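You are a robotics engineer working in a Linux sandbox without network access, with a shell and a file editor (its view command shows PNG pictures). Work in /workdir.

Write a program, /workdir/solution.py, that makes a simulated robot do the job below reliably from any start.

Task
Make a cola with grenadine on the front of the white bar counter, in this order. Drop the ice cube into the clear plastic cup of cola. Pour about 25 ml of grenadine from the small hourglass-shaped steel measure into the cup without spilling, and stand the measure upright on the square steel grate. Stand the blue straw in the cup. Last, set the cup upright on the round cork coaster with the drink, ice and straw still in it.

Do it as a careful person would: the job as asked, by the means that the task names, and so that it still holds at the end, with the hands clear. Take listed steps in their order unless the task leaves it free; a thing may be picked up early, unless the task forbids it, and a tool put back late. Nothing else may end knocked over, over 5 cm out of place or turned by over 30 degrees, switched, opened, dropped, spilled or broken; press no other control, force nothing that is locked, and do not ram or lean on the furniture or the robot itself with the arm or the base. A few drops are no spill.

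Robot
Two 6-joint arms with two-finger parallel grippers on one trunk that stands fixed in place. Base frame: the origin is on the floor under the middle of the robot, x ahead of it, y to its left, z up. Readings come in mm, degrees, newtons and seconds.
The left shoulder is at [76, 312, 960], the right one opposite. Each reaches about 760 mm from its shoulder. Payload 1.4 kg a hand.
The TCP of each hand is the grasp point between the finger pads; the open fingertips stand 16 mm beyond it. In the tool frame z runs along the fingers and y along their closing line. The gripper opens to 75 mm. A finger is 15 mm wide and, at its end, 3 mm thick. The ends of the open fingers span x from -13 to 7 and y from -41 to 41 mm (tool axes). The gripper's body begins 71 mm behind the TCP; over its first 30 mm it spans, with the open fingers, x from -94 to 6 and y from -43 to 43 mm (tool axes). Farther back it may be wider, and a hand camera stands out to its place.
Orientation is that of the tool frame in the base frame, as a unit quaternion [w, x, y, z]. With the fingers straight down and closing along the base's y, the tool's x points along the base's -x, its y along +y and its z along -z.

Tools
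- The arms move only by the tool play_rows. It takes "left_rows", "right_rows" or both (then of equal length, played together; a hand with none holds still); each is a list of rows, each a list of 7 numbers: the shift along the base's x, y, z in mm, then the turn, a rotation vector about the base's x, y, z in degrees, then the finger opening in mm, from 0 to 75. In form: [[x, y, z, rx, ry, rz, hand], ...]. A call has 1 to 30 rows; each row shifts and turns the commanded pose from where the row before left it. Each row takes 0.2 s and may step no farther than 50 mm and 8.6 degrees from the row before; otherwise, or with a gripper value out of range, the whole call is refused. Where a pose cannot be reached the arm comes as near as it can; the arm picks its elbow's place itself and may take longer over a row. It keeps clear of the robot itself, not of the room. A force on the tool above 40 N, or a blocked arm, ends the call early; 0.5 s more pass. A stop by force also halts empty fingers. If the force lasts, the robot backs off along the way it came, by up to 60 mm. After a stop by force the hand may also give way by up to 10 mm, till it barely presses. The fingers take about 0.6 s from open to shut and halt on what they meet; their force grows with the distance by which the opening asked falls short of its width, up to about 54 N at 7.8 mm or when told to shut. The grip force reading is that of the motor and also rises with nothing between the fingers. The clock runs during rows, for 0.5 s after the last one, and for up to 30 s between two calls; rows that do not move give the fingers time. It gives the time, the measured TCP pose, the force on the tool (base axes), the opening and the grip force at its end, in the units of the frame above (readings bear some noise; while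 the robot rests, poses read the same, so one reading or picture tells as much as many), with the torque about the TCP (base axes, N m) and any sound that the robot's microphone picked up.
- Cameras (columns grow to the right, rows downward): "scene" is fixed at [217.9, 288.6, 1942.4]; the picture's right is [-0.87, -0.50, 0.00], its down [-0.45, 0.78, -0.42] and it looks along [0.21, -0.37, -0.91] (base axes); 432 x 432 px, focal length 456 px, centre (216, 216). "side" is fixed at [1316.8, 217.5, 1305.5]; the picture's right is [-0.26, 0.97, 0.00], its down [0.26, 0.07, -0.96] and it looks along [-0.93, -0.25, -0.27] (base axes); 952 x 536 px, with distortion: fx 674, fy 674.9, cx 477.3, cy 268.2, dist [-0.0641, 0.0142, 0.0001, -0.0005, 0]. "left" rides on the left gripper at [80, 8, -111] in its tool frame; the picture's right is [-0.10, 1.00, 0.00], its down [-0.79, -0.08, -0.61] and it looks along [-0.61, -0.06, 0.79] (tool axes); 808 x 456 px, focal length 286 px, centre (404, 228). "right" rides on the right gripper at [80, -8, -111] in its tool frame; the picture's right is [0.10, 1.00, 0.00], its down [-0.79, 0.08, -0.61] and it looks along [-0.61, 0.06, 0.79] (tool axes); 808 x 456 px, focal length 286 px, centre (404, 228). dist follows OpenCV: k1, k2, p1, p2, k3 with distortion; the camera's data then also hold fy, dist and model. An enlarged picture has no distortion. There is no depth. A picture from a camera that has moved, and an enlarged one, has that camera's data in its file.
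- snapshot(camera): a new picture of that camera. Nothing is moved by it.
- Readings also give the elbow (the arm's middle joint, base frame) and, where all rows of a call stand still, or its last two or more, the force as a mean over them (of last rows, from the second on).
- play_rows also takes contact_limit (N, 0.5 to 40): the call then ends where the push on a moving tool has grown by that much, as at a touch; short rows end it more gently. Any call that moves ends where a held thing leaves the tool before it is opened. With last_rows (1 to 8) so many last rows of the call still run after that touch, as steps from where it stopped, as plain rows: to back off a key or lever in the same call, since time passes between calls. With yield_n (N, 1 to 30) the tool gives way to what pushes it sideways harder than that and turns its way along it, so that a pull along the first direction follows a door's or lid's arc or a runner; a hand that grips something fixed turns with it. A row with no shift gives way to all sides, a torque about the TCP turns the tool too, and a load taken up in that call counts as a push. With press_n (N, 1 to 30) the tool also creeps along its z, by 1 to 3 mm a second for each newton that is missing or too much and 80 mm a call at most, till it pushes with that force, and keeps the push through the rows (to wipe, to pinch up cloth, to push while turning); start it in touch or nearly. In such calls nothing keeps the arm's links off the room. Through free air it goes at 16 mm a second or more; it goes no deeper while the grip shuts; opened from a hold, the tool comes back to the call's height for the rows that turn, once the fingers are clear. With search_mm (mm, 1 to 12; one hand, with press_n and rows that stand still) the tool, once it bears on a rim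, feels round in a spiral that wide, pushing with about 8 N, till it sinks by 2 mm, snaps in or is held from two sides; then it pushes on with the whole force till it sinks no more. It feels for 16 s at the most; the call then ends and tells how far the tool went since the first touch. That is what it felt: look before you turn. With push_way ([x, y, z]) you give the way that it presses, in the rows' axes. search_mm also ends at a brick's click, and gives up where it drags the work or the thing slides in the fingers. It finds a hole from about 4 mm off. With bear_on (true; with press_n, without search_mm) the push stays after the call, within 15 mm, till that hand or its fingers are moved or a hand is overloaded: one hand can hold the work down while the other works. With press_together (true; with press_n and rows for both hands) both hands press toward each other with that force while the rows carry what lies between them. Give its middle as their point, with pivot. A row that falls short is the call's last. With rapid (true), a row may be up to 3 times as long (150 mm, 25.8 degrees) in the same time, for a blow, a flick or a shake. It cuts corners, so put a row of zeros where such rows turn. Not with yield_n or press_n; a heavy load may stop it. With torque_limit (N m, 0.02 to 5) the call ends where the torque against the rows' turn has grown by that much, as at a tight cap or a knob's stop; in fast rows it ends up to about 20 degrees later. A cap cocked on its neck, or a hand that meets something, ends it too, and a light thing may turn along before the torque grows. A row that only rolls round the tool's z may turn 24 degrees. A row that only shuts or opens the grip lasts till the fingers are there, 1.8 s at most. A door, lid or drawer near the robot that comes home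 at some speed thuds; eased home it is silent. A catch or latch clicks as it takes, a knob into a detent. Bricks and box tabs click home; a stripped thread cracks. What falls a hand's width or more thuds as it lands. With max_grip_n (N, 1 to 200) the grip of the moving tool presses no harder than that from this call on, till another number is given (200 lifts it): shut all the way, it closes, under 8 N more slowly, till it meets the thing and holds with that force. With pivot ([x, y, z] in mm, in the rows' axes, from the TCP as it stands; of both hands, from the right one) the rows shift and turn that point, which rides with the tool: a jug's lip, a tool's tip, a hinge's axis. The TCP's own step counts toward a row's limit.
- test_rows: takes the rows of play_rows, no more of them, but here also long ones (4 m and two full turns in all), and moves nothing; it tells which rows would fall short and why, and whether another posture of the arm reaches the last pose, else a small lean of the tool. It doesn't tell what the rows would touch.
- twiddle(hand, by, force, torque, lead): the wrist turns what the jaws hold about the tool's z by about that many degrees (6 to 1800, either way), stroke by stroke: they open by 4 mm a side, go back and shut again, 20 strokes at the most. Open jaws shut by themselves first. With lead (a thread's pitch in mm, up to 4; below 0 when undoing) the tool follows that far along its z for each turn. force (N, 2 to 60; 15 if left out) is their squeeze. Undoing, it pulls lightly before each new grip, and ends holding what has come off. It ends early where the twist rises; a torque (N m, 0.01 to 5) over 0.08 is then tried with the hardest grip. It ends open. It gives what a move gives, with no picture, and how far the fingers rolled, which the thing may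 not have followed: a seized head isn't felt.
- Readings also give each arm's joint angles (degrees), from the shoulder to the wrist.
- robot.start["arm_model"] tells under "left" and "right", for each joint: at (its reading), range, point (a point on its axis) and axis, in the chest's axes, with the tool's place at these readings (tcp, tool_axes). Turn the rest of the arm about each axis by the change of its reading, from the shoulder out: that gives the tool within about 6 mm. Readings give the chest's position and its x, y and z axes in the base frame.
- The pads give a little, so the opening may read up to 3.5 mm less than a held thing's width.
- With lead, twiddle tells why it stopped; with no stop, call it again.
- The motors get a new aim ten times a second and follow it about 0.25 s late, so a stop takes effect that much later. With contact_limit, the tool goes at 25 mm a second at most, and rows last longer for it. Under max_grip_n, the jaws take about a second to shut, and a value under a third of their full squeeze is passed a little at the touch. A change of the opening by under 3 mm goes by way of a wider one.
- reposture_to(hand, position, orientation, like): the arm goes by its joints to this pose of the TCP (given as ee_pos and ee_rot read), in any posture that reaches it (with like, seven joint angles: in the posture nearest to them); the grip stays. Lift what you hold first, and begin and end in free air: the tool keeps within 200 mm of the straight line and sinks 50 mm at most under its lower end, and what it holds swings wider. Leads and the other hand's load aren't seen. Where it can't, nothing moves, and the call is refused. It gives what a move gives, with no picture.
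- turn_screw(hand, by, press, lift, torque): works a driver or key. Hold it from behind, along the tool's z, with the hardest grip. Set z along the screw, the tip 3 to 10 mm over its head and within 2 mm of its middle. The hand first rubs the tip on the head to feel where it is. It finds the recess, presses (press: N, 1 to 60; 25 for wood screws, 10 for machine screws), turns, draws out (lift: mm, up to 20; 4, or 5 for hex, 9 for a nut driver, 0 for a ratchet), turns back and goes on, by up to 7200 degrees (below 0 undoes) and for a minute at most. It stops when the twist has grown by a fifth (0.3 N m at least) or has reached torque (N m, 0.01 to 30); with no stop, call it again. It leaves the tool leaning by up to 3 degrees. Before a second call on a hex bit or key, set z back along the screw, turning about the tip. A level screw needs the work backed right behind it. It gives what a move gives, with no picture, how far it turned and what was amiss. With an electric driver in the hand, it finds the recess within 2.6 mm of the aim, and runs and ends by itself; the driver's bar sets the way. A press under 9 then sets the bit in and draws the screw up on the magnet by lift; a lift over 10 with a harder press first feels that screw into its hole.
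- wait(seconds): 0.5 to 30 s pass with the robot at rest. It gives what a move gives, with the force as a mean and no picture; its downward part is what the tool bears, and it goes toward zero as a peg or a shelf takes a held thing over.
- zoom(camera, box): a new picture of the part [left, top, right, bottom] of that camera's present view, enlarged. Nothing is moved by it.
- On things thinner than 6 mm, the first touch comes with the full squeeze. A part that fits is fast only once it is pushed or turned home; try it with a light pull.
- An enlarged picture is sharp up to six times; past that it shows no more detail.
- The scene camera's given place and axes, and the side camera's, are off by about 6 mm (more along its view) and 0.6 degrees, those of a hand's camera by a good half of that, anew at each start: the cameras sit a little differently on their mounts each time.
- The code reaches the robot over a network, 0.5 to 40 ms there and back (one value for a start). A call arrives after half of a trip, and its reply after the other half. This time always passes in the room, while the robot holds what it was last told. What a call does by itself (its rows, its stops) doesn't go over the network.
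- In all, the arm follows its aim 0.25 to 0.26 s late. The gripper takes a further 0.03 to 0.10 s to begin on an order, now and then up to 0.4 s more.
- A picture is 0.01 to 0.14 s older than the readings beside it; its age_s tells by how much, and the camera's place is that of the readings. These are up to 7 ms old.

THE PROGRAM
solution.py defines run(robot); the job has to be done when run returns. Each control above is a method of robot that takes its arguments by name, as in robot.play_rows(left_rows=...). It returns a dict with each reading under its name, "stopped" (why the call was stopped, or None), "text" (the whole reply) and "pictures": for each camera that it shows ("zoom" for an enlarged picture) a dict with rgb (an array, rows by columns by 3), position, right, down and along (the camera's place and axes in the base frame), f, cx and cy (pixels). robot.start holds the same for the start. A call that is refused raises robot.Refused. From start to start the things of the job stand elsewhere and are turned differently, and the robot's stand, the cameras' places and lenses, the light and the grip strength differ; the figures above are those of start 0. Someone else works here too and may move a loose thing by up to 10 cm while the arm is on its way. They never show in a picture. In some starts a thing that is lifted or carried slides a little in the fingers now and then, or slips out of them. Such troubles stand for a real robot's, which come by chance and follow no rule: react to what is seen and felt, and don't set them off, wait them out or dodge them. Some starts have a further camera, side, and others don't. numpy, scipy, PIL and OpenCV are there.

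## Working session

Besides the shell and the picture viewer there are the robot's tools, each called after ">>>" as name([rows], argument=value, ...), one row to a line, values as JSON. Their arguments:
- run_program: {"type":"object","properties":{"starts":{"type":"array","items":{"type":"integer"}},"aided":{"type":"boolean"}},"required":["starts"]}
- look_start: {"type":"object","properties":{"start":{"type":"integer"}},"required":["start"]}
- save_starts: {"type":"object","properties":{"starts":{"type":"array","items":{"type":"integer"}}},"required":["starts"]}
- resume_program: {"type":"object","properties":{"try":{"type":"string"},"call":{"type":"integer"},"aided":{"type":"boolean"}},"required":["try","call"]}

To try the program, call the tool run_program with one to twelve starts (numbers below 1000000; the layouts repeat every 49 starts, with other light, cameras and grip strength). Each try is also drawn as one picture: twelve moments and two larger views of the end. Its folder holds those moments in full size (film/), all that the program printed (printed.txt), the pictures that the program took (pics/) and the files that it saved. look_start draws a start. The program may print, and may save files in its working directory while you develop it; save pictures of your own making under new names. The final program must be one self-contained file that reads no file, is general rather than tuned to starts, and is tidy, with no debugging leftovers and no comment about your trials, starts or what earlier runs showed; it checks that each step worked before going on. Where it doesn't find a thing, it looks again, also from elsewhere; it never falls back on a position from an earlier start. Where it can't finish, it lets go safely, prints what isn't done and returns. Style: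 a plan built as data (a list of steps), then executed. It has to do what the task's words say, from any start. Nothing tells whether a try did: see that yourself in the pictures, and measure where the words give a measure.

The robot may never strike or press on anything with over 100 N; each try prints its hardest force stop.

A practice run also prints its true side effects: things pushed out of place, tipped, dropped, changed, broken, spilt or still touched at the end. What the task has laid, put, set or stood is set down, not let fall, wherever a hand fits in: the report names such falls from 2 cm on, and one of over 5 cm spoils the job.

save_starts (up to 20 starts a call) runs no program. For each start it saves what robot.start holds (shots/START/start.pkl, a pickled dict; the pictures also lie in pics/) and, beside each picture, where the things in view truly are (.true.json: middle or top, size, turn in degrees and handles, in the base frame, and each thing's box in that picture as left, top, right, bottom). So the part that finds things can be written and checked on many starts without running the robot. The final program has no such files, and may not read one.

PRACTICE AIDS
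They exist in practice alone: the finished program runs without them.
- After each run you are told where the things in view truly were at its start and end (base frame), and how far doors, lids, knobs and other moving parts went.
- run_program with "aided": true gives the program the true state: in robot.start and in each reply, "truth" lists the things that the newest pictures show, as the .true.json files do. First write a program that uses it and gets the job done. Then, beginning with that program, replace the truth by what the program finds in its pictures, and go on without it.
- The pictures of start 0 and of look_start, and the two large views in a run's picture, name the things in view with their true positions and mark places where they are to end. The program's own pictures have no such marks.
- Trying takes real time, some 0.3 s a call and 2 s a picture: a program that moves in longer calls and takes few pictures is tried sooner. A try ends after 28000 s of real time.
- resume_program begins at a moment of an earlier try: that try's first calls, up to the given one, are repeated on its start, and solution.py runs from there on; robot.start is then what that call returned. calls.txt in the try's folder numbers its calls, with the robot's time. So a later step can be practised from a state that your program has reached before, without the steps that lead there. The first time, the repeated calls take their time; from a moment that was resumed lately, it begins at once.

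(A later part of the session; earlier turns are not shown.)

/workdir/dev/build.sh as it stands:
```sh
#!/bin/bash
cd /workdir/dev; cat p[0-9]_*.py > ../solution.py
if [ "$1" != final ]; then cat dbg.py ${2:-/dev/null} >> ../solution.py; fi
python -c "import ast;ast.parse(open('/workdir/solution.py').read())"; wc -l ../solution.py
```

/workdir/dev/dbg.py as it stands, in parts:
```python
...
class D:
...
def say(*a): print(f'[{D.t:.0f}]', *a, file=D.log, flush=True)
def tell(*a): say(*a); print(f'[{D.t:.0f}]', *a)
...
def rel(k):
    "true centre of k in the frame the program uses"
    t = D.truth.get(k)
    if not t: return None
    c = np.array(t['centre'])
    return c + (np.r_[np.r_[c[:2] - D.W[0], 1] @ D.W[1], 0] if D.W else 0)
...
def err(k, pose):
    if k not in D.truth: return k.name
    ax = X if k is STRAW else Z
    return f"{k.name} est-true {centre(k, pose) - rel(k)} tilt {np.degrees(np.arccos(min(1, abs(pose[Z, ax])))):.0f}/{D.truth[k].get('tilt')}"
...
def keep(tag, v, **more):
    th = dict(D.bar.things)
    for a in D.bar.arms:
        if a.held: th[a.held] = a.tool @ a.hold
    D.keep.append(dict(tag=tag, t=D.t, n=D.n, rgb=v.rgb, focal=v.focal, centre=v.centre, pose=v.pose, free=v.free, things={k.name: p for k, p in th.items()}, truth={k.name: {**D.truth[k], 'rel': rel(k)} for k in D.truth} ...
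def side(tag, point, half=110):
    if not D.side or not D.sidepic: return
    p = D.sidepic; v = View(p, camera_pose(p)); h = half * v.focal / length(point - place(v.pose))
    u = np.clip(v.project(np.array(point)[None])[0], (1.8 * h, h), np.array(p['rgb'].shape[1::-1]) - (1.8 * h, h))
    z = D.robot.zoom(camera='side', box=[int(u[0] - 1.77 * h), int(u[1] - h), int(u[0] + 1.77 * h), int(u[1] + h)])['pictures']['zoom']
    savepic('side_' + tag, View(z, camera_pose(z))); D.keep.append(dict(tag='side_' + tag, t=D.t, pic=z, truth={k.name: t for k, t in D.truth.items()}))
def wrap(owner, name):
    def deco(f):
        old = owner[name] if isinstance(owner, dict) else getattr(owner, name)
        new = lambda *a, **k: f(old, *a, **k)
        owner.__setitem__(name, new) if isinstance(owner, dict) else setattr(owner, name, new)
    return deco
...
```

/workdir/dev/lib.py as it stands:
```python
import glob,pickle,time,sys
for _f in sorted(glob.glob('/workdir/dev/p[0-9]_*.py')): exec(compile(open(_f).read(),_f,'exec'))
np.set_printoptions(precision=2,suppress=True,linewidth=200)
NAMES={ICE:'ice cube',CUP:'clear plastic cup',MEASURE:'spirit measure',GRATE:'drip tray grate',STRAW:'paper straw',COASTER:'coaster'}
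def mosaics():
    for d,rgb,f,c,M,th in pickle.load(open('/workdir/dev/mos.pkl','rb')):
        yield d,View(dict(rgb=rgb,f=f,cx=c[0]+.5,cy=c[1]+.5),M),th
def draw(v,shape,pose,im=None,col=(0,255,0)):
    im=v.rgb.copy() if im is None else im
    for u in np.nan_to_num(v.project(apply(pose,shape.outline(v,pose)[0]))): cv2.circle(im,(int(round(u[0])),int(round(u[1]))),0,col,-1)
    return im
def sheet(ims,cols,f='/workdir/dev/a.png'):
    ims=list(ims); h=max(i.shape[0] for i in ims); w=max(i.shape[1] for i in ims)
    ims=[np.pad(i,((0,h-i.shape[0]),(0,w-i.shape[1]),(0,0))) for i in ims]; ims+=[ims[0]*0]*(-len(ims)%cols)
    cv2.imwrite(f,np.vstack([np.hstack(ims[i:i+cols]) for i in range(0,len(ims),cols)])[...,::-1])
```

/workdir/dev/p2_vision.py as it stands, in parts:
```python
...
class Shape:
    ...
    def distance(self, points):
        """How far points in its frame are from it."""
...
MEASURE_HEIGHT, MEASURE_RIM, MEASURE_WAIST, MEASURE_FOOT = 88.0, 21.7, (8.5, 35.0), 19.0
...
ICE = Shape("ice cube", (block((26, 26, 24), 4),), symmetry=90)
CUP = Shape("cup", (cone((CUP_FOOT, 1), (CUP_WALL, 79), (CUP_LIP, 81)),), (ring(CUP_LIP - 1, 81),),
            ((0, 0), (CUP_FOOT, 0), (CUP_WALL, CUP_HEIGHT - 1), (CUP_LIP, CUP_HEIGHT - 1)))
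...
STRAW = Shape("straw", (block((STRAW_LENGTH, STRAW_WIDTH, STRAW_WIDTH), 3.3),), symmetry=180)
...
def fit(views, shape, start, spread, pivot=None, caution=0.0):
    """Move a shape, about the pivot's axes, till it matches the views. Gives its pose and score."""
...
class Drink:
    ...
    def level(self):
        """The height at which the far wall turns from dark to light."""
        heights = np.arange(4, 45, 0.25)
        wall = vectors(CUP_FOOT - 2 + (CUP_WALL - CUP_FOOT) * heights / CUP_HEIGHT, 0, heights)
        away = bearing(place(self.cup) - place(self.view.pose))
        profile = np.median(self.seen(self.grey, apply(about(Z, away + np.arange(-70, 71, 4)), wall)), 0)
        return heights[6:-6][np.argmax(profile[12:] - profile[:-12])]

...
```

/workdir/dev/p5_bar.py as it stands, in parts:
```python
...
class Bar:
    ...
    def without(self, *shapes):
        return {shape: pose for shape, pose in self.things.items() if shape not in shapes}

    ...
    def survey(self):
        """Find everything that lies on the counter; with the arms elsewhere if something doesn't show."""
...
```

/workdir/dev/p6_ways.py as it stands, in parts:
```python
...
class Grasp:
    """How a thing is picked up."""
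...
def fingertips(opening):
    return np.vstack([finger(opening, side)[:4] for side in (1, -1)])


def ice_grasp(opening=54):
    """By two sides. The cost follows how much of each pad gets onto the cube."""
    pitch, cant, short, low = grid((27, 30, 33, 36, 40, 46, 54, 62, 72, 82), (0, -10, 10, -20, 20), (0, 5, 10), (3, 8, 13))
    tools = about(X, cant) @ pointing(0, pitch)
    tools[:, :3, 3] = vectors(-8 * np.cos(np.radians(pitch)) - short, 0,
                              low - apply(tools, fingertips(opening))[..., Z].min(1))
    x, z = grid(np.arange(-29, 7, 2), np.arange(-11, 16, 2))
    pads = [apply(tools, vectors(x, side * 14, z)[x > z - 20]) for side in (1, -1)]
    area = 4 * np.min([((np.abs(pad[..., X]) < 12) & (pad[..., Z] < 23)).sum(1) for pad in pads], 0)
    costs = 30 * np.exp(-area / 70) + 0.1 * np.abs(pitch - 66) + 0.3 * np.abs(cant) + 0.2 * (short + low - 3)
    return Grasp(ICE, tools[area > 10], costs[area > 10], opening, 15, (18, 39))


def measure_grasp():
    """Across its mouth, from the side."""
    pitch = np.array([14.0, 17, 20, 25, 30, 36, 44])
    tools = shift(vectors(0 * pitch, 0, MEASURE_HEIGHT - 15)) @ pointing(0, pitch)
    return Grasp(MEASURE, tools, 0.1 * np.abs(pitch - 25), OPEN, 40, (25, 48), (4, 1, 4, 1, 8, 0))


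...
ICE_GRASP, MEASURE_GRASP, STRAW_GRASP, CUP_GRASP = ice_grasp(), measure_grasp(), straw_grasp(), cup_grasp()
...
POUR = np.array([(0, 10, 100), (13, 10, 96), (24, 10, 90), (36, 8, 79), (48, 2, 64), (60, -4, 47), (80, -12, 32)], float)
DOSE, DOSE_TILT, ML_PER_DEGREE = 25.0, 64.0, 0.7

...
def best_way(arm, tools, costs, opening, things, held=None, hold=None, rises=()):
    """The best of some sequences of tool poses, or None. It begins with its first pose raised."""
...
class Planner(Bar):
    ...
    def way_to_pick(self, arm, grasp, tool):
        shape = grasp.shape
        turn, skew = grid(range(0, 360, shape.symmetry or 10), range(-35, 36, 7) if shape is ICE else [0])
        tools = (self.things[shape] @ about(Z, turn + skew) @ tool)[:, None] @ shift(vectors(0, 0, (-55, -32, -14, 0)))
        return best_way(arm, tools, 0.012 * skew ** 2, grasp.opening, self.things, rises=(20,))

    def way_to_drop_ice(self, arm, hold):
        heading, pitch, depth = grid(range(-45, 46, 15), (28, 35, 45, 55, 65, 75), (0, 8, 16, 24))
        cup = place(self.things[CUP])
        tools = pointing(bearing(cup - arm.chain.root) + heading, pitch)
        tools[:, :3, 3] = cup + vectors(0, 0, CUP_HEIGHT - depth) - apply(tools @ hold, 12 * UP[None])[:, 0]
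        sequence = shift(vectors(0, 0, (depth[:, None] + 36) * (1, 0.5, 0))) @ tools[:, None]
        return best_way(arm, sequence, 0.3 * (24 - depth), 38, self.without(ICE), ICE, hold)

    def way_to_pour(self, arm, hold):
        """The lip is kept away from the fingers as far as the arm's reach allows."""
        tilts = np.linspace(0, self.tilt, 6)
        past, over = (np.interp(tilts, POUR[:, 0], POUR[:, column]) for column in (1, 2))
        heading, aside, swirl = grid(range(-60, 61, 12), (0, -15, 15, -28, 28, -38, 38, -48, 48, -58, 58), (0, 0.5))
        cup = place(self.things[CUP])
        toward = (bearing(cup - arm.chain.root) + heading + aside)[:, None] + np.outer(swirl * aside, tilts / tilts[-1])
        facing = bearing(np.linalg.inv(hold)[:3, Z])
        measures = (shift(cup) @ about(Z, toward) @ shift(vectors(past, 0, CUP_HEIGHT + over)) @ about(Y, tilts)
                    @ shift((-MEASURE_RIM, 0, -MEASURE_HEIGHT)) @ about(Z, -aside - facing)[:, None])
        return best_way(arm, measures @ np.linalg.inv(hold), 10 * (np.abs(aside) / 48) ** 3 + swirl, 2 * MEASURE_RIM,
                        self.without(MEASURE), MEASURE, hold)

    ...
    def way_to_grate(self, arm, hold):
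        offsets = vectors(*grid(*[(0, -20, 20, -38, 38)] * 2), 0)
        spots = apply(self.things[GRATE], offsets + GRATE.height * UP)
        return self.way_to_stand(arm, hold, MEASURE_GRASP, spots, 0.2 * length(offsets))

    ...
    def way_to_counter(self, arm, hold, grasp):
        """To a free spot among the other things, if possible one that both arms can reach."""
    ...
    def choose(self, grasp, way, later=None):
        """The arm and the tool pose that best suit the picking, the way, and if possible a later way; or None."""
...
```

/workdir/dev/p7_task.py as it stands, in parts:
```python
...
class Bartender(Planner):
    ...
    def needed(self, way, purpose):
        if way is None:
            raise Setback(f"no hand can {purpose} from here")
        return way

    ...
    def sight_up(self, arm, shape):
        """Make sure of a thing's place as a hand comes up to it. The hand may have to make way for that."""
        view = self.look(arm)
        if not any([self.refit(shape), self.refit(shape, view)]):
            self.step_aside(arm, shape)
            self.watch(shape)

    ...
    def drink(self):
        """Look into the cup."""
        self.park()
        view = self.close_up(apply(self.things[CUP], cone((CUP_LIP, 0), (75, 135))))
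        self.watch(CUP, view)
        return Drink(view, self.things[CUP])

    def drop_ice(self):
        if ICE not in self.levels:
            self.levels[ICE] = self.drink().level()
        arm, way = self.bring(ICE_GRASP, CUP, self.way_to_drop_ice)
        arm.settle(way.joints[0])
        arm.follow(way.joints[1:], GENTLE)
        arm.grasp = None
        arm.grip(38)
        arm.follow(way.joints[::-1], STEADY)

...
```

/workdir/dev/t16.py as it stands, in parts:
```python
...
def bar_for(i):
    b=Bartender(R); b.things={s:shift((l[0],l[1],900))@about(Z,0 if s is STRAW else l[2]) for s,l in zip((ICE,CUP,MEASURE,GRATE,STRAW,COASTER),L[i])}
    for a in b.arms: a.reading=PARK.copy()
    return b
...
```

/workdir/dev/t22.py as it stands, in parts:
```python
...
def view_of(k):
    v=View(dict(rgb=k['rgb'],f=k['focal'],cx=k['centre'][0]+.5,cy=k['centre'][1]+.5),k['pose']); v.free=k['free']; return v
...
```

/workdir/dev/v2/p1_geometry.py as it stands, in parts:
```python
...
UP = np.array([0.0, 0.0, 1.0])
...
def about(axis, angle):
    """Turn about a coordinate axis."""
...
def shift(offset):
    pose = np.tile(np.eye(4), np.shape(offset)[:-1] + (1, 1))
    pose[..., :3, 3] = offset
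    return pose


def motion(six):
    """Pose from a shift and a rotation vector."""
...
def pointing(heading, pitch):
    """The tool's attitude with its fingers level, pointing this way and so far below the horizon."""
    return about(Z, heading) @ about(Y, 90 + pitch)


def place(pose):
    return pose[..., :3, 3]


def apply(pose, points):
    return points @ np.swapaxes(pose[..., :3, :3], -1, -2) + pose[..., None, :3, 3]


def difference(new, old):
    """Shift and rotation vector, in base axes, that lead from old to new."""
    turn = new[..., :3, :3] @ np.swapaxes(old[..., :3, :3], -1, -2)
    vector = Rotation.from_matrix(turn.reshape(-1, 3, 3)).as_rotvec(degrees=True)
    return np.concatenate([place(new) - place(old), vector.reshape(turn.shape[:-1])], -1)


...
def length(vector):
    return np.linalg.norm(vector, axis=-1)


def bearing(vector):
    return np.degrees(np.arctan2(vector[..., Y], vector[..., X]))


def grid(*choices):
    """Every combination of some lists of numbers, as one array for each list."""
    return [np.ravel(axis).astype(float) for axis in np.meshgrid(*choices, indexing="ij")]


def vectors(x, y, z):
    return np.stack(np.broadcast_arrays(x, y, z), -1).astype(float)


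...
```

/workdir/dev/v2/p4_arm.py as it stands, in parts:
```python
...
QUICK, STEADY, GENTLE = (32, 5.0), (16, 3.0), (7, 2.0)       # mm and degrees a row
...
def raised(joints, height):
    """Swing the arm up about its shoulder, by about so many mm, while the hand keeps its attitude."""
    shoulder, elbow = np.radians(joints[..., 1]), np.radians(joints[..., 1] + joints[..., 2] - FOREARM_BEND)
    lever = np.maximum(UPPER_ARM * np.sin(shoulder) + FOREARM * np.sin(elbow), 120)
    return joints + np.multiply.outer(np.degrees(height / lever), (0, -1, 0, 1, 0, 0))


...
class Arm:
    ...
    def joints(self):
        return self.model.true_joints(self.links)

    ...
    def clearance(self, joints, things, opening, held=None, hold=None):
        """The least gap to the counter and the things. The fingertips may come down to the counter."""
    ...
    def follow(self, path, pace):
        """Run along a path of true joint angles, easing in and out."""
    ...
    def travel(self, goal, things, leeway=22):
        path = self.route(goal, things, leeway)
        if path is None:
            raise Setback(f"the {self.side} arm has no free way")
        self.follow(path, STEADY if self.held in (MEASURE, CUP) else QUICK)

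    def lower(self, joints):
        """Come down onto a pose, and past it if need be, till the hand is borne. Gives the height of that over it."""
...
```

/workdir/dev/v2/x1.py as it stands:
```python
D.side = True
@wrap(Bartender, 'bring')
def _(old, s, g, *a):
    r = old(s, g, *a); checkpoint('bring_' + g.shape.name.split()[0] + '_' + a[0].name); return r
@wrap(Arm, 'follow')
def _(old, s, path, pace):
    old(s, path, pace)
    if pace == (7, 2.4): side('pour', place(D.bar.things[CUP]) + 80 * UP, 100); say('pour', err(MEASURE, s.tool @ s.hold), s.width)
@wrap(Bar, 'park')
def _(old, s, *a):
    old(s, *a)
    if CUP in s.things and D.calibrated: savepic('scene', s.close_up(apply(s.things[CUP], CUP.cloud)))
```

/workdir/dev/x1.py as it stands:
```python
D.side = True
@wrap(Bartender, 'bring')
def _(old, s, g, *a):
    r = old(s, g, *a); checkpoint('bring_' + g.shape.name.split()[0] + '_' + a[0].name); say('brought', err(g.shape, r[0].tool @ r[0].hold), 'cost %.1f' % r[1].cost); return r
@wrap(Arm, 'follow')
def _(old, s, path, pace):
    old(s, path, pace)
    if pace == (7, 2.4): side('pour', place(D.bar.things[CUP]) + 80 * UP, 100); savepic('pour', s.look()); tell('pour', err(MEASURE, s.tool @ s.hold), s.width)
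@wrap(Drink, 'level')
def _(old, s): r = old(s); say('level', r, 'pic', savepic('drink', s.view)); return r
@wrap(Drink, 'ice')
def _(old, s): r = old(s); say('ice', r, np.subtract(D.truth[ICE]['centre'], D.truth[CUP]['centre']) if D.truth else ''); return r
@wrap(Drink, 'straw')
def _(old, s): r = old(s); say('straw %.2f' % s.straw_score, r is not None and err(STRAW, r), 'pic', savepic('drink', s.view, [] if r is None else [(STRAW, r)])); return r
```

```bash
cd /workdir/dev; mkdir -p v3; cp p*.py v3/; python - <<'E'
import re
s=open('p6_ways.py').read()
old=s[s.index('def ice_grasp'):s.index('def measure_grasp')]
new='''def ice_grasp(opening=54):
    """By two sides, with the fingertips low and past its middle."""
    pitch, low = grid((30, 33, 36, 40, 46, 54, 62, 72, 82), (3, 8))
    tools = pointing(0, pitch)
    tools[:, :3, 3] = vectors(-8 * np.cos(np.radians(pitch)), 0,
                              low - apply(tools, fingertips(opening))[..., Z].min(1))
    return Grasp(ICE, tools, 0.1 * np.abs(pitch - 66) + 0.6 * (low - 3), opening, 15, (18, 39))


'''
s=s.replace(old,new)
s=s.replace("DOSE, DOSE_TILT, ML_PER_DEGREE = 25.0, 64.0, 0.7","DOSE, DOSE_TILT, ML_PER_DEGREE = 25.0, 68.0, 0.4")
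old=s[s.index("        heading, aside, swirl = grid"):s.index("        facing = bearing(np.linalg.inv(hold)")]
new='''        heading, aside = grid(range(-60, 61, 8), (0, -15, 15, -28, 28, -38, 38, -48, 48, -58, 58, -68, 68))
        cup = place(self.things[CUP])
        toward = (bearing(cup - arm.chain.root) + heading + aside)[:, None]
'''
s=s.replace(old,new)
s=s.replace("10 * (np.abs(aside) / 48) ** 3 + swirl, 2 * MEASURE_RIM,","10 * (np.abs(aside) / 48) ** 3, 2 * MEASURE_RIM,")
s=s.replace("(0, -20, 20, -38, 38)] * 2), 0)","(0, -16, 16, -32, 32)] * 2), 0)").replace("spots, 0.2 * length(offsets))","spots, 0.01 * length(offsets) ** 2)")
s=s.replace('''    def way_to_drop_ice(self''','''    def way_to_draw_ice(self, arm):
        """Shut fingertips come down on the cube and slide it toward the robot."""
        heading, pitch, roll, aside, far = grid(range(-30, 31, 10), (18, 23, 28, 34), range(-90, 91, 15),
                                                range(-40, 41, 20), (35, 60, 90))
        cube, others = place(self.things[ICE]), self.without(ICE)
        outward = bearing(cube - arm.chain.root)
        tools = pointing(outward + heading, pitch) @ about(Z, roll)
        tips = apply(tools, fingertips(0))
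        tools[:, :3, 3] = cube + vectors(*-tips.mean(1)[:, :2].T, ICE.height - tips[..., Z].min(1))
        pulls = apply(about(Z, outward + aside), vectors((3, 2, 1, 0), 0, 0) / 3 - (1, 0, 0)) * far[:, None, None]
        gaps = np.min([shape.distance(apply(np.linalg.inv(pose), cube + pulls)) for shape, pose in others.items()], 0)
        costs = (0.1 * np.abs(aside) + 0.2 * (34 - pitch) + 0.05 * far + np.maximum(0, 25 - gaps.min(1)) * 9
                 + 0.3 * np.maximum(0, 60 - gaps[:, -1])
                 + 0.4 * np.maximum(0, length((cube + pulls[:, -1] - arm.chain.root)[:, :2]) - 620))
        return best_way(arm, shift(pulls) @ tools[:, None], costs, 0, others, rises=(20,))

    def way_to_drop_ice(self''')
open('p6_ways.py','w').write(s)
E
cat > t33.py <<'E'
from t16 import *
for i in range(49):
    b=bar_for(i)
    for _ in range(3):
        r=min(length((place(b.things[ICE])-a.chain.root)[:2]) for a in b.arms)
        c=b.choose(ICE_GRASP,b.way_to_drop_ice) or b.choose(ICE_GRASP,lambda a,h:b.way_to_counter(a,h,ICE_GRASP))
        if c: break
        ws=[(w,a) for a in b.arms if (w:=b.way_to_draw_ice(a))]
        if not ws: print(i,'no draw'); break
        w,a=min(ws,key=lambda x:x[0].cost); d=place(a.chain.tool(w.joints[-1]))-place(a.chain.tool(w.joints[1]))
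        print(i,int(r),'draw',a.side,'%.1f'%w.cost,d,np.round(w.joints[1])); b.things[ICE]=shift(d)@b.things[ICE]
    if not c: continue
    arm,tool=c; w=b.way_to_pick(arm,ICE_GRASP,tool); T=np.linalg.inv(b.things[ICE])@arm.chain.tool(w.joints[-1])
    if r>590 or w.cost>6: print(i,int(r),arm.side,'pitch %.0f'%(np.degrees(np.arcsin(-tool[2,2]))),place(tool),'skew %.0f'%((bearing(T[:3,Y])+45)%90-45),'cost %.0f'%w.cost,np.round(w.joints[-1]),'gap %.0f'%arm.clearance(w.joints,b.things,54).min())
E
time python t33.py & time python t16.py "range(49)" m; wait
```

```text
0 me:r25/1+0 >4 >1 0s
1 me:l20/2+0 >20 >6 0s
2 me:r25/1+0 >7 >1 0s
3 me:l20/1+0 >11 >1 0s
4 me:r20/1+0 >12 >1 0s
5 me:r20/1+0 >4 >1 0s
6 me:r25/1+0 >12 >1 0s
7 me:r20/1+0 >13 >1 0s
8 me:r25/1+0 >7 >1 0s
9 me:r20/1+0 >20 >1 0s
10 me:r25/1+0 >4 >1 0s
11 me:r20/1+0 >20 >1 0s
12 me:r25/1+0 >7 >1 0s
13 me:r20/1+0 >7 >1 0s
14 me:r17/5+1 >20 >1 0s
15 me:r36/1+1 >8 >1 0s
16 me:r14/16+1 >35 >1 0s
17 me:r20/1+0 >20 >1 0s
18 me:l20/1+0 >4 >6 0s
19 me:r25/1+0 >7 >1 0s
20 me:r25/1+0 >13 >1 0s
21 me:r20/1+0 >7 >1 0s
22 me:r20/1+0 >12 >1 0s
23 me:r20/1+0 >12 >1 0s
24 me:l20/1+0 >12 RELAY[558  63] me:r25/1+0 >1 0s
25 me:r25/1+0 >4 >1 0s
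26 me:r20/1+0 >12 >1 0s
27 me:r25/1+0 >7 >1 0s
28 me:r25/1+0 >4 >1 0s
29 me:r25/1+0 >4 >1 0s
30 me:r25/1+0 >7 >1 0s
31 me:l14/26+1 >12 >3 0s
32 me:r20/2+0 >12 >1 0s
33 me:l25/1+0 >4 RELAY[543 106] me:r17/4+1 >29 0s
34 me:l20/1+0 >4 >3 0s
35 me:r25/1+0 >4 >1 0s
36 me:r17/4+1 >7 >1 0s
37 me:r25/1+0 >4 >1 0s
38 me:r25/1+0 >7 >1 0s
39 me:r25/1+0 >12 >1 0s
40 me:r20/1+0 >12 >1 0s
41 me:l25/1+0 >4 RELAY[591 -86] me:r25/1+0 >1 0s
42 me:r25/1+0 >4 >1 0s
43 me:r17/4+1 >12 >1 0s
44 me:r20/1+0 >11 >1 0s
45 me:r20/1+0 >7 >1 0s
46 me:r20/1+0 >20 >1 0s
47 me:r25/1+0 >4 >1 0s
48 me:r20/1+0 >12 >1 0s
1 605 left pitch 46 [-5.56  0.   24.37] skew 0 cost 2 [  2.  53.  48.  41.  67. -26.] gap 14
13 629 left pitch 40 [-6.13  0.   23.65] skew 0 cost 2 [ 23.  54.  49.  32. 115.  23.] gap 14
16 650 left pitch 36 [-6.47  0.   23.07] skew 7 cost 21 [  5.  64.  32.  39.  57. -28.] gap 3
18 618 left pitch 46 [-5.56  0.   19.37] skew -0 cost 2 [-10.  58.  39.  44.  67. -25.] gap 14
19 639 right pitch 40 [-6.13  0.   23.65] skew 0 cost 2 [ 23.  55.  48.  30.  70. -17.] gap 13
24 723 draw left 27.6 [-85.04  29.45  -0.  ] [ 21.  63.  44.  18.  83. -95.]
24 633 left pitch 36 [-6.47  0.   18.07] skew 7 cost 17 [ 26.  55.  50.  28. 122.  27.] gap 1
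25 613 left pitch 46 [-5.56  0.   24.37] skew -0 cost 1 [27. 49. 55. 31. 90. -0.] gap 14
28 643 left pitch 40 [-6.13  0.   18.65] skew -7 cost 1 [30. 61. 38. 31. 94.  3.] gap 13
29 605 left pitch 46 [-5.56  0.   19.37] skew -0 cost 2 [ 22.  57.  41.  46.  62. -33.] gap 14
33 701 draw left 14.2 [-59.29   9.23   0.  ] [ 16.  62.  45.  18. 104. -80.]
33 641 left pitch 36 [-6.47  0.   18.07] skew -7 cost 16 [ 15.  57.  48.  28. 120.  25.] gap 2
34 654 left pitch 40 [-6.13  0.   23.65] skew -21 cost 9 [-4. 58. 44. 29. 81. -7.] gap 9
36 648 left pitch 40 [-6.13  0.   18.65] skew 0 cost 1 [  7.  56.  48.  28. 103.  11.] gap 14
37 617 right pitch 46 [-5.56  0.   24.37] skew -7 cost 2 [ 27.  56.  43.  41. 109.  21.] gap 13
38 645 draw right 5.4 [-26.95 -22.33  -0.  ] [11. 58. 43. 30. 59.  6.]
38 612 right pitch 36 [-6.47  0.   18.07] skew 7 cost 25 [  9.  64.  30.  51.  45. -47.] gap 1
39 753 draw left 43.6 [-64.66  62.6    0.  ] [  19.   73.   37.    1.   57. -102.]
39 678 left pitch 36 [-6.47  0.   23.07] skew 35 cost 23 [19. 63. 36. 28. 79. -8.] gap 8
43 593 left pitch 54 [-4.7   0.   25.06] skew -0 cost 1 [14. 54. 43. 47. 88. -3.] gap 14
45 623 left pitch 46 [-5.56  0.   24.37] skew 0 cost 1 [ 20.  57.  42.  40.  74. -18.] gap 14
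46 704 draw left 15.2 [-68.43  58.46  -0.  ] [ 15.  65.  35.  23.  59. -48.]
46 620 left pitch 36 [-6.47  0.   23.07] skew 14 cost 10 [  9.  60.  39.  42.  49. -39.] gap 8
48 619 draw left 8.3 [-65.96  61.24  -0.  ] [14. 49. 60. 22. 58.  5.]
real	0m7.493s
user	0m6.865s
sys	0m0.593s

real	0m13.855s
user	0m13.142s
sys	0m0.624s
```

```bash
cd /workdir/dev; python - <<'E'
s=open('p6_ways.py').read()
s=s.replace("range(-40, 41, 20), (35, 60, 90))","range(-40, 41, 20), (35, 60, 90, 125))")
s=s.replace("+ 0.4 * np.maximum(0, length((cube + pulls[:, -1] - arm.chain.root)[:, :2]) - 620))","+ 0.25 * np.maximum(0, length((cube + pulls[:, -1] - arm.chain.root)[:, :2]) - 585))")
open('p6_ways.py','w').write(s)
s=open('p7_task.py').read()
s=s.replace('''    def drop_ice(self):
        if ICE not in self.levels:
            self.levels[ICE] = self.drink().level()
''','''    def ice_is_awkward(self):
        ways = (self.way_to_pick(arm, ICE_GRASP, tool) for arm in self.arms for tool in ICE_GRASP.tools)
        return ICE in self.things and not any(way and way.cost < 10 for way in ways)

    def draw_ice(self, arm):
        """Slide the cube nearer."""
        arm.opening = 0
        arm.travel(self.way_to_draw_ice(arm).joints[0], self.things)
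        self.sight_up(arm, ICE)
        way = self.needed(self.way_to_draw_ice(arm), "reach the ice cube")
        arm.travel(way.joints[0], self.things)
        height = arm.lower(way.joints[1])
        start = place(arm.tool)
        arm.follow(raised(way.joints[2:], height - 8), GENTLE)
        self.things[ICE] = shift((place(arm.tool) - start) * (1, 1, 0)) @ self.things[ICE]
        arm.droop = np.zeros(6)
        arm.follow(raised(arm.joints, np.array([15, 30])), GENTLE)
        self.survey()

    def drop_ice(self):
        if ICE not in self.levels:
            self.levels[ICE] = self.drink().level()
        for _ in range(2):
            if self.ice_is_awkward():
                costs = {arm: way.cost for arm in self.arms if (way := self.way_to_draw_ice(arm))}
                if costs:
                    self.draw_ice(min(costs, key=costs.get))
''')
open('p7_task.py','w').write(s)
E
cat > t33.py <<'E'
from t16 import *
for i in range(49):
    b=bar_for(i)
    for _ in range(2):
        r=min(length((place(b.things[ICE])-a.chain.root)[:2]) for a in b.arms)
        if not b.ice_is_awkward(): break
        t0=time.time(); ws=[(w,a) for a in b.arms if (w:=b.way_to_draw_ice(a))]
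        if not ws: print(i,'no draw'); break
        w,a=min(ws,key=lambda x:x[0].cost); d=place(a.chain.tool(w.joints[-1]))-place(a.chain.tool(w.joints[1]))
        print(i,int(r),'draw',a.side,'%.1f'%w.cost,d,np.round(w.joints[1]),'gap %.0f'%a.clearance(w.joints,b.without(ICE),0).min(),'%.1fs'%(time.time()-t0)); b.things[ICE]=shift(d)@b.things[ICE]
    r=min(length((place(b.things[ICE])-a.chain.root)[:2]) for a in b.arms)
    c=b.choose(ICE_GRASP,b.way_to_drop_ice) or b.choose(ICE_GRASP,lambda a,h:b.way_to_counter(a,h,ICE_GRASP))
    if not c: print(i,'NONE'); continue
    arm,tool=c; w=b.way_to_pick(arm,ICE_GRASP,tool); T=np.linalg.inv(b.things[ICE])@arm.chain.tool(w.joints[-1])
    if _ or w.cost>6: print(i,int(r),arm.side,'pitch %.0f'%(np.degrees(np.arcsin(-tool[2,2]))),place(tool),'skew %.0f'%((bearing(T[:3,Y])+45)%90-45),'cost %.0f'%w.cost,np.round(w.joints[-1]),'gap %.0f'%arm.clearance(w.joints,b.things,54).min(), bool(b.way_to_drop_ice(arm,np.linalg.inv(tool))))
E
time python t33.py; python - <<'E'
import numpy as np
L=np.load('/workdir/dev/layouts.npy')
for i in (16,31,33,39): print(i,L[i][:,:2].round().astype(int).tolist())
E
```

```text
16 650 draw left 8.2 [-76.04  48.14   0.  ] [ 7. 51. 55. 20. 69. -0.] gap 12 0.1s
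16 566 left pitch 40 [-6.13  0.   18.65] skew -0 cost 3 [  1.  45.  65.  35.  51. -42.] gap 14 True
24 723 draw left 27.4 [-124.98   -1.96   -0.  ] [ 24.  64.  42.  11. 122.  60.] gap 6 0.3s
24 607 left pitch 40 [-6.13  0.   23.65] skew -7 cost 2 [ 28.  46.  64.  24. 112.  20.] gap 12 True
33 701 draw left 19.7 [-59.29   9.23   0.  ] [ 16.  62.  45.  18. 104. -80.] gap 11 0.5s
33 641 draw left 10.5 [-77.02 -46.56   0.  ] [ 17.  54.  50.  27. 121.   8.] gap 18 0.4s
33 575 left pitch 40 [-6.13  0.   18.65] skew -7 cost 14 [ 22.  43.  70.  27. 123.  33.] gap 3 True
34 654 left pitch 40 [-6.13  0.   23.65] skew -21 cost 9 [-4. 58. 44. 29. 81. -7.] gap 9 True
38 645 draw right 10.2 [-45.47 -77.67  -0.  ] [11. 58. 43. 30. 59.  6.] gap 18 0.1s
38 579 right pitch 46 [-5.56  0.   19.37] skew 0 cost 3 [  7.  56.  41.  55.  55. -47.] gap 14 True
39 753 draw left 36.8 [-89.81  86.94   0.  ] [  19.   73.   37.    1.   57. -102.] gap 7 0.4s
39 646 left pitch 40 [-6.13  0.   18.65] skew 21 cost 8 [ 15.  61.  38.  36.  66. -22.] gap 10 True
46 704 draw left 18.4 [-95.04  81.2    0.  ] [ 15.  65.  35.  23.  59. -48.] gap 9 0.6s
46 588 left pitch 40 [-6.13  0.   18.65] skew 7 cost 5 [  7.  59.  38.  54.  47. -51.] gap 13 True
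48 619 draw left 8.3 [-65.96  61.24  -0.  ] [14. 49. 60. 22. 58.  5.] gap 12 0.2s
48 536 left pitch 40 [-6.13  0.   18.65] skew 7 cost 4 [  9.  50.  53.  59.  42. -66.] gap 13 True
16 [[695, 161], [592, 124], [714, -299], [544, -396], [530, 270], [550, -121]]
31 [[408, 206], [640, 118], [642, -161], [493, -301], [430, 370], [422, -23]]
33 [[753, 192], [554, 241], [620, 68], [815, -140], [580, 420], [531, -32]]
39 [[756, -11], [553, 7], [643, -158], [661, -502], [580, 220], [543, -242]]
real	0m17.439s
user	0m16.996s
sys	0m0.588s
```

```bash
cd /workdir/dev; sed -i 's/pitch = np.array(\[14.0, 17, 20, 25, 30, 36, 44\])/pitch = np.array([17.0, 20, 25, 30, 36, 44])/' p6_ways.py; cat t22.py; cat > t34.py <<'E'
from t22 import view_of
from lib import *
ims=[]
for r in ('013_start0','014_start50','014_start16'):
    for k in pickle.load(open(f'../runs/{r}/keep.pkl','rb')):
        if k.get('held')=='straw':
            v=view_of(k); p=k['things']['straw']; t=k['truth']['straw']
            for pert in ([0]*6,[5,0,3,0,7,0],[-5,0,-3,0,-7,0],[0,0,0,0,15,0]):
                st=k['tool']@motion(pert)@np.linalg.inv(k['tool'])@p
                q,s=fit([v],STRAW,st,(5,1,4,0,10,2),pivot=k['tool'],caution=0.015)
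                d=difference(np.linalg.inv(k['tool'])@q,np.linalg.inv(k['tool'])@p)
                print(r,'%.2f'%s,d,'est-true',apply(p,UP[None]*3.5)[0]-t['rel'],apply(q,UP[None]*3.5)[0]-t['rel'])
            ims.append(draw(v,STRAW,q))
sheet(ims,2)
E
rm -f a.png; python t34.py
```

```text
from lib import *
S={s.name:s for s in NAMES}
def view_of(k):
    v=View(dict(rgb=k['rgb'],f=k['focal'],cx=k['centre'][0]+.5,cy=k['centre'][1]+.5),k['pose']); v.free=k['free']; return v
if __name__=='__main__':
  ims=[]; K=pickle.load(open(sys.argv[1],'rb'))
  for i,k in enumerate(K):
    if k['tag']=='hand' and k['held']:
        v=view_of(k); s=S[k['held']]; im=draw(v,s,k['things'][s.name]); im=(im*(0.6+0.4*v.free[...,None])).astype(np.uint8)
        cv2.putText(im,f"{i} t{k['t']:.0f}",(5,20),0,.6,(255,255,0),1); ims.append(im[:,100:700]); print(i,k['t'],k['held'],v.rgb.shape)
  sheet(ims,3)
013_start0 0.99 [ 6.32  0.1  -1.15 -0.   11.15  0.37] est-true [-1.24 -1.26  0.27] [-6.98 -1.24  0.42]
013_start0 0.98 [ 6.97  0.27 -4.56 -0.02 12.86  0.39] est-true [-1.24 -1.26  0.27] [-8.03 -1.1   3.69]
013_start0 0.94 [-19.08  -1.1   30.47  -0.08 -34.67  -1.28] est-true [-1.24 -1.26  0.27] [ 20.09  -2.06 -27.73]
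013_start0 0.98 [ 7.07  0.4  -7.91 -0.03 14.45  0.2 ] est-true [-1.24 -1.26  0.27] [-8.52 -0.97  6.96]
013_start0 0.72 [-0.09  0.    4.82  0.   -3.04  0.21] est-true [-4.78  0.42 -4.42] [-0.87 -2.22 -3.74]
013_start0 0.71 [ 0.52 -0.15  8.34 -0.01 -4.33  0.2 ] est-true [-4.78  0.42 -4.42] [ 1.99 -4.35 -3.87]
013_start0 0.71 [-2.02 -0.06  6.36  0.01 -3.91  0.17] est-true [-4.78  0.42 -4.42] [ 0.1  -2.94 -1.64]
013_start0 0.69 [-3.68  0.22  0.49 -0.04  1.3   0.29] est-true [-4.78  0.42 -4.42] [-4.72  0.66 -0.63]
014_start50 0.72 [ 2.84  0.16 -0.21 -0.    4.69  0.53] est-true [ 0.04 -0.47 -1.22] [ 0.27 -0.74 -3.78]
014_start50 0.72 [ 4.58  0.21 -1.81 -0.03  4.98  0.53] est-true [ 0.04 -0.47 -1.22] [-1.1  -0.83 -5.68]
014_start50 0.73 [0.25 0.1  1.57 0.03 4.61 0.46] est-true [ 0.04 -0.47 -1.22] [ 1.73 -0.54 -1.01]
014_start50 0.72 [ 1.37  0.21 -0.63 -0.08  5.78  0.65] est-true [ 0.04 -0.47 -1.22] [-0.28 -0.41 -2.34]
014_start16 0.67 [2.12 0.44 2.81 0.   0.07 0.54] est-true [ 0.17 -0.26 -1.66] [ 3.11 -1.62 -3.1 ]
014_start16 0.69 [ 4.6   0.42  2.09 -0.04  1.74  0.65] est-true [ 0.17 -0.26 -1.66] [ 3.26 -1.06 -5.52]
014_start16 0.68 [-1.64  0.35  5.09  0.04 -0.17  0.6 ] est-true [ 0.17 -0.26 -1.66] [ 3.7  -3.38  0.87]
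014_start16 0.68 [ 3.04  0.4   2.8  -0.1   0.73  0.77] est-true [ 0.17 -0.26 -1.66] [ 3.33 -1.61 -3.96]
```

View /workdir/dev/a.png

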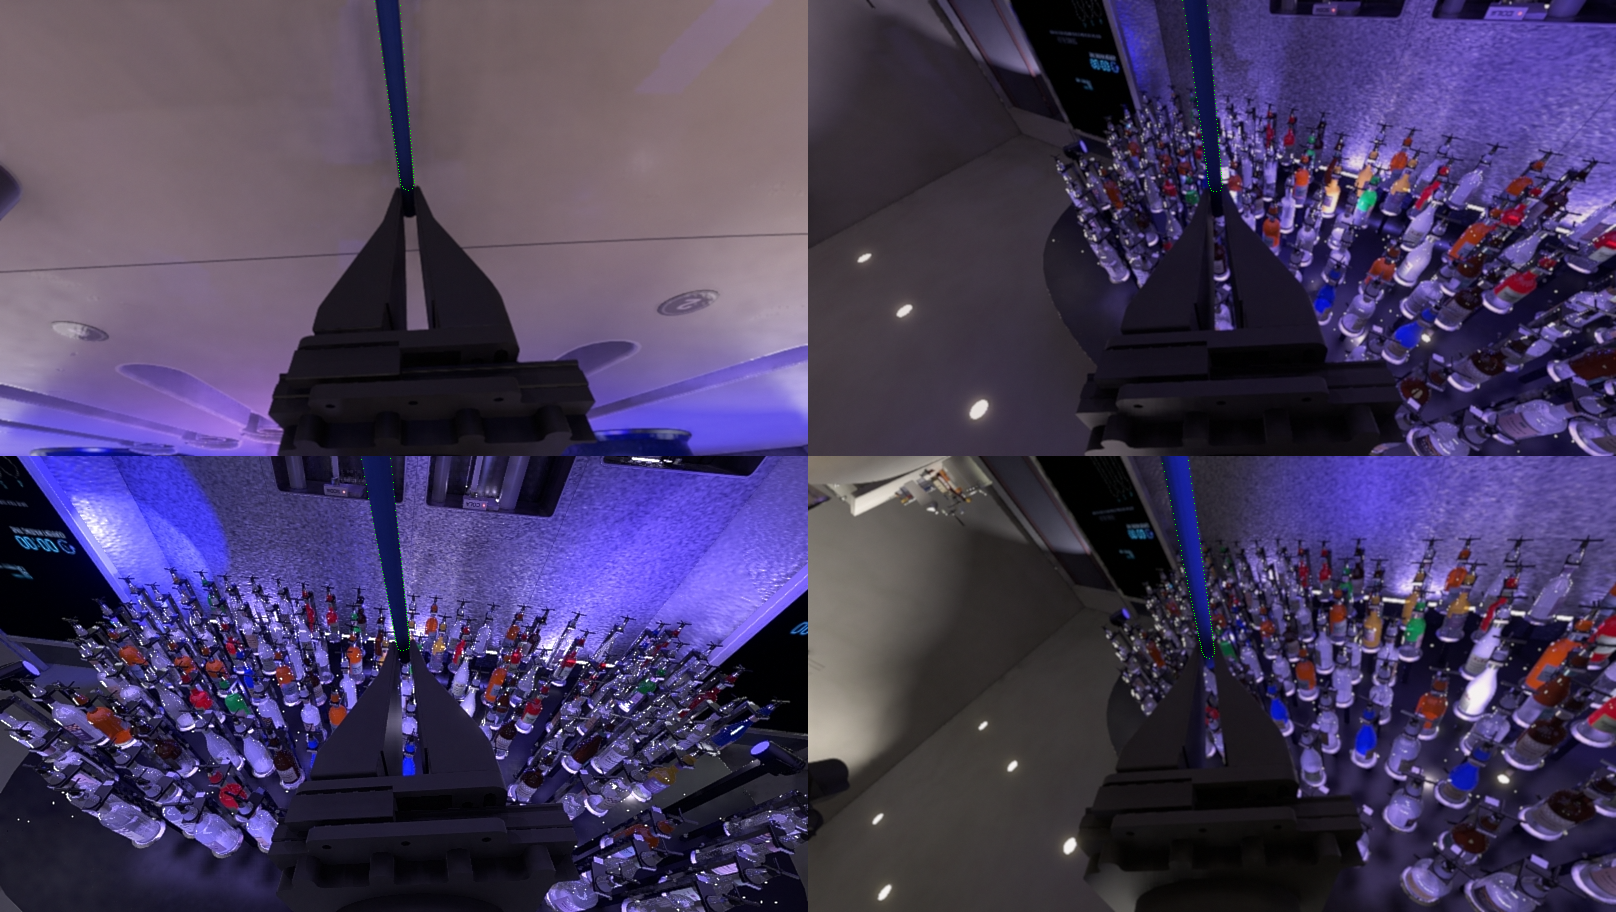

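```bash
cd /workdir/dev; cat >> x1.py <<'E'
@wrap(Bartender, 'draw_ice')
def _(old, s, arm):
    c0 = np.array(D.truth[ICE]['centre']) if D.truth else 0; say('draw', arm.side); old(s, arm); tell('drawn', D.truth and (D.truth[ICE]['centre'] - c0, D.truth[ICE]), err(ICE, s.things[ICE]))
E
python - <<'E'
s=open('/workdir/dev/x1.py').read()
s=s.replace("    if pace == (7, 2.4):","    if s.opening == 0 and not s.held and pace == GENTLE: side('draw', place(s.tool), 80); say('draw tool', place(s.tool), 'ice', rel(ICE))\n    if pace == (7, 2.4):")
open('/workdir/dev/x1.py','w').write(s)
E
./build.sh dev x1.py; python t16.py "[16,31,33,24,41]" m
```

```text
1761 ../solution.py
16 me:r25/1+0 RELAY[535  18] me:l20/1+0 >7 RELAY[535  18] me:r25/1+0 >1 0s
31 me:r25/1+0 RELAY[427 118] me:l17/5+1 >13 >7 0s
33 me:l25/1+0 >4 RELAY[543 106] me:r17/4+1 >29 0s
24 me:l20/1+0 >12 RELAY[558  63] me:r25/1+0 >1 0s
41 me:l25/1+0 >4 RELAY[591 -86] me:r25/1+0 >1 0s
```

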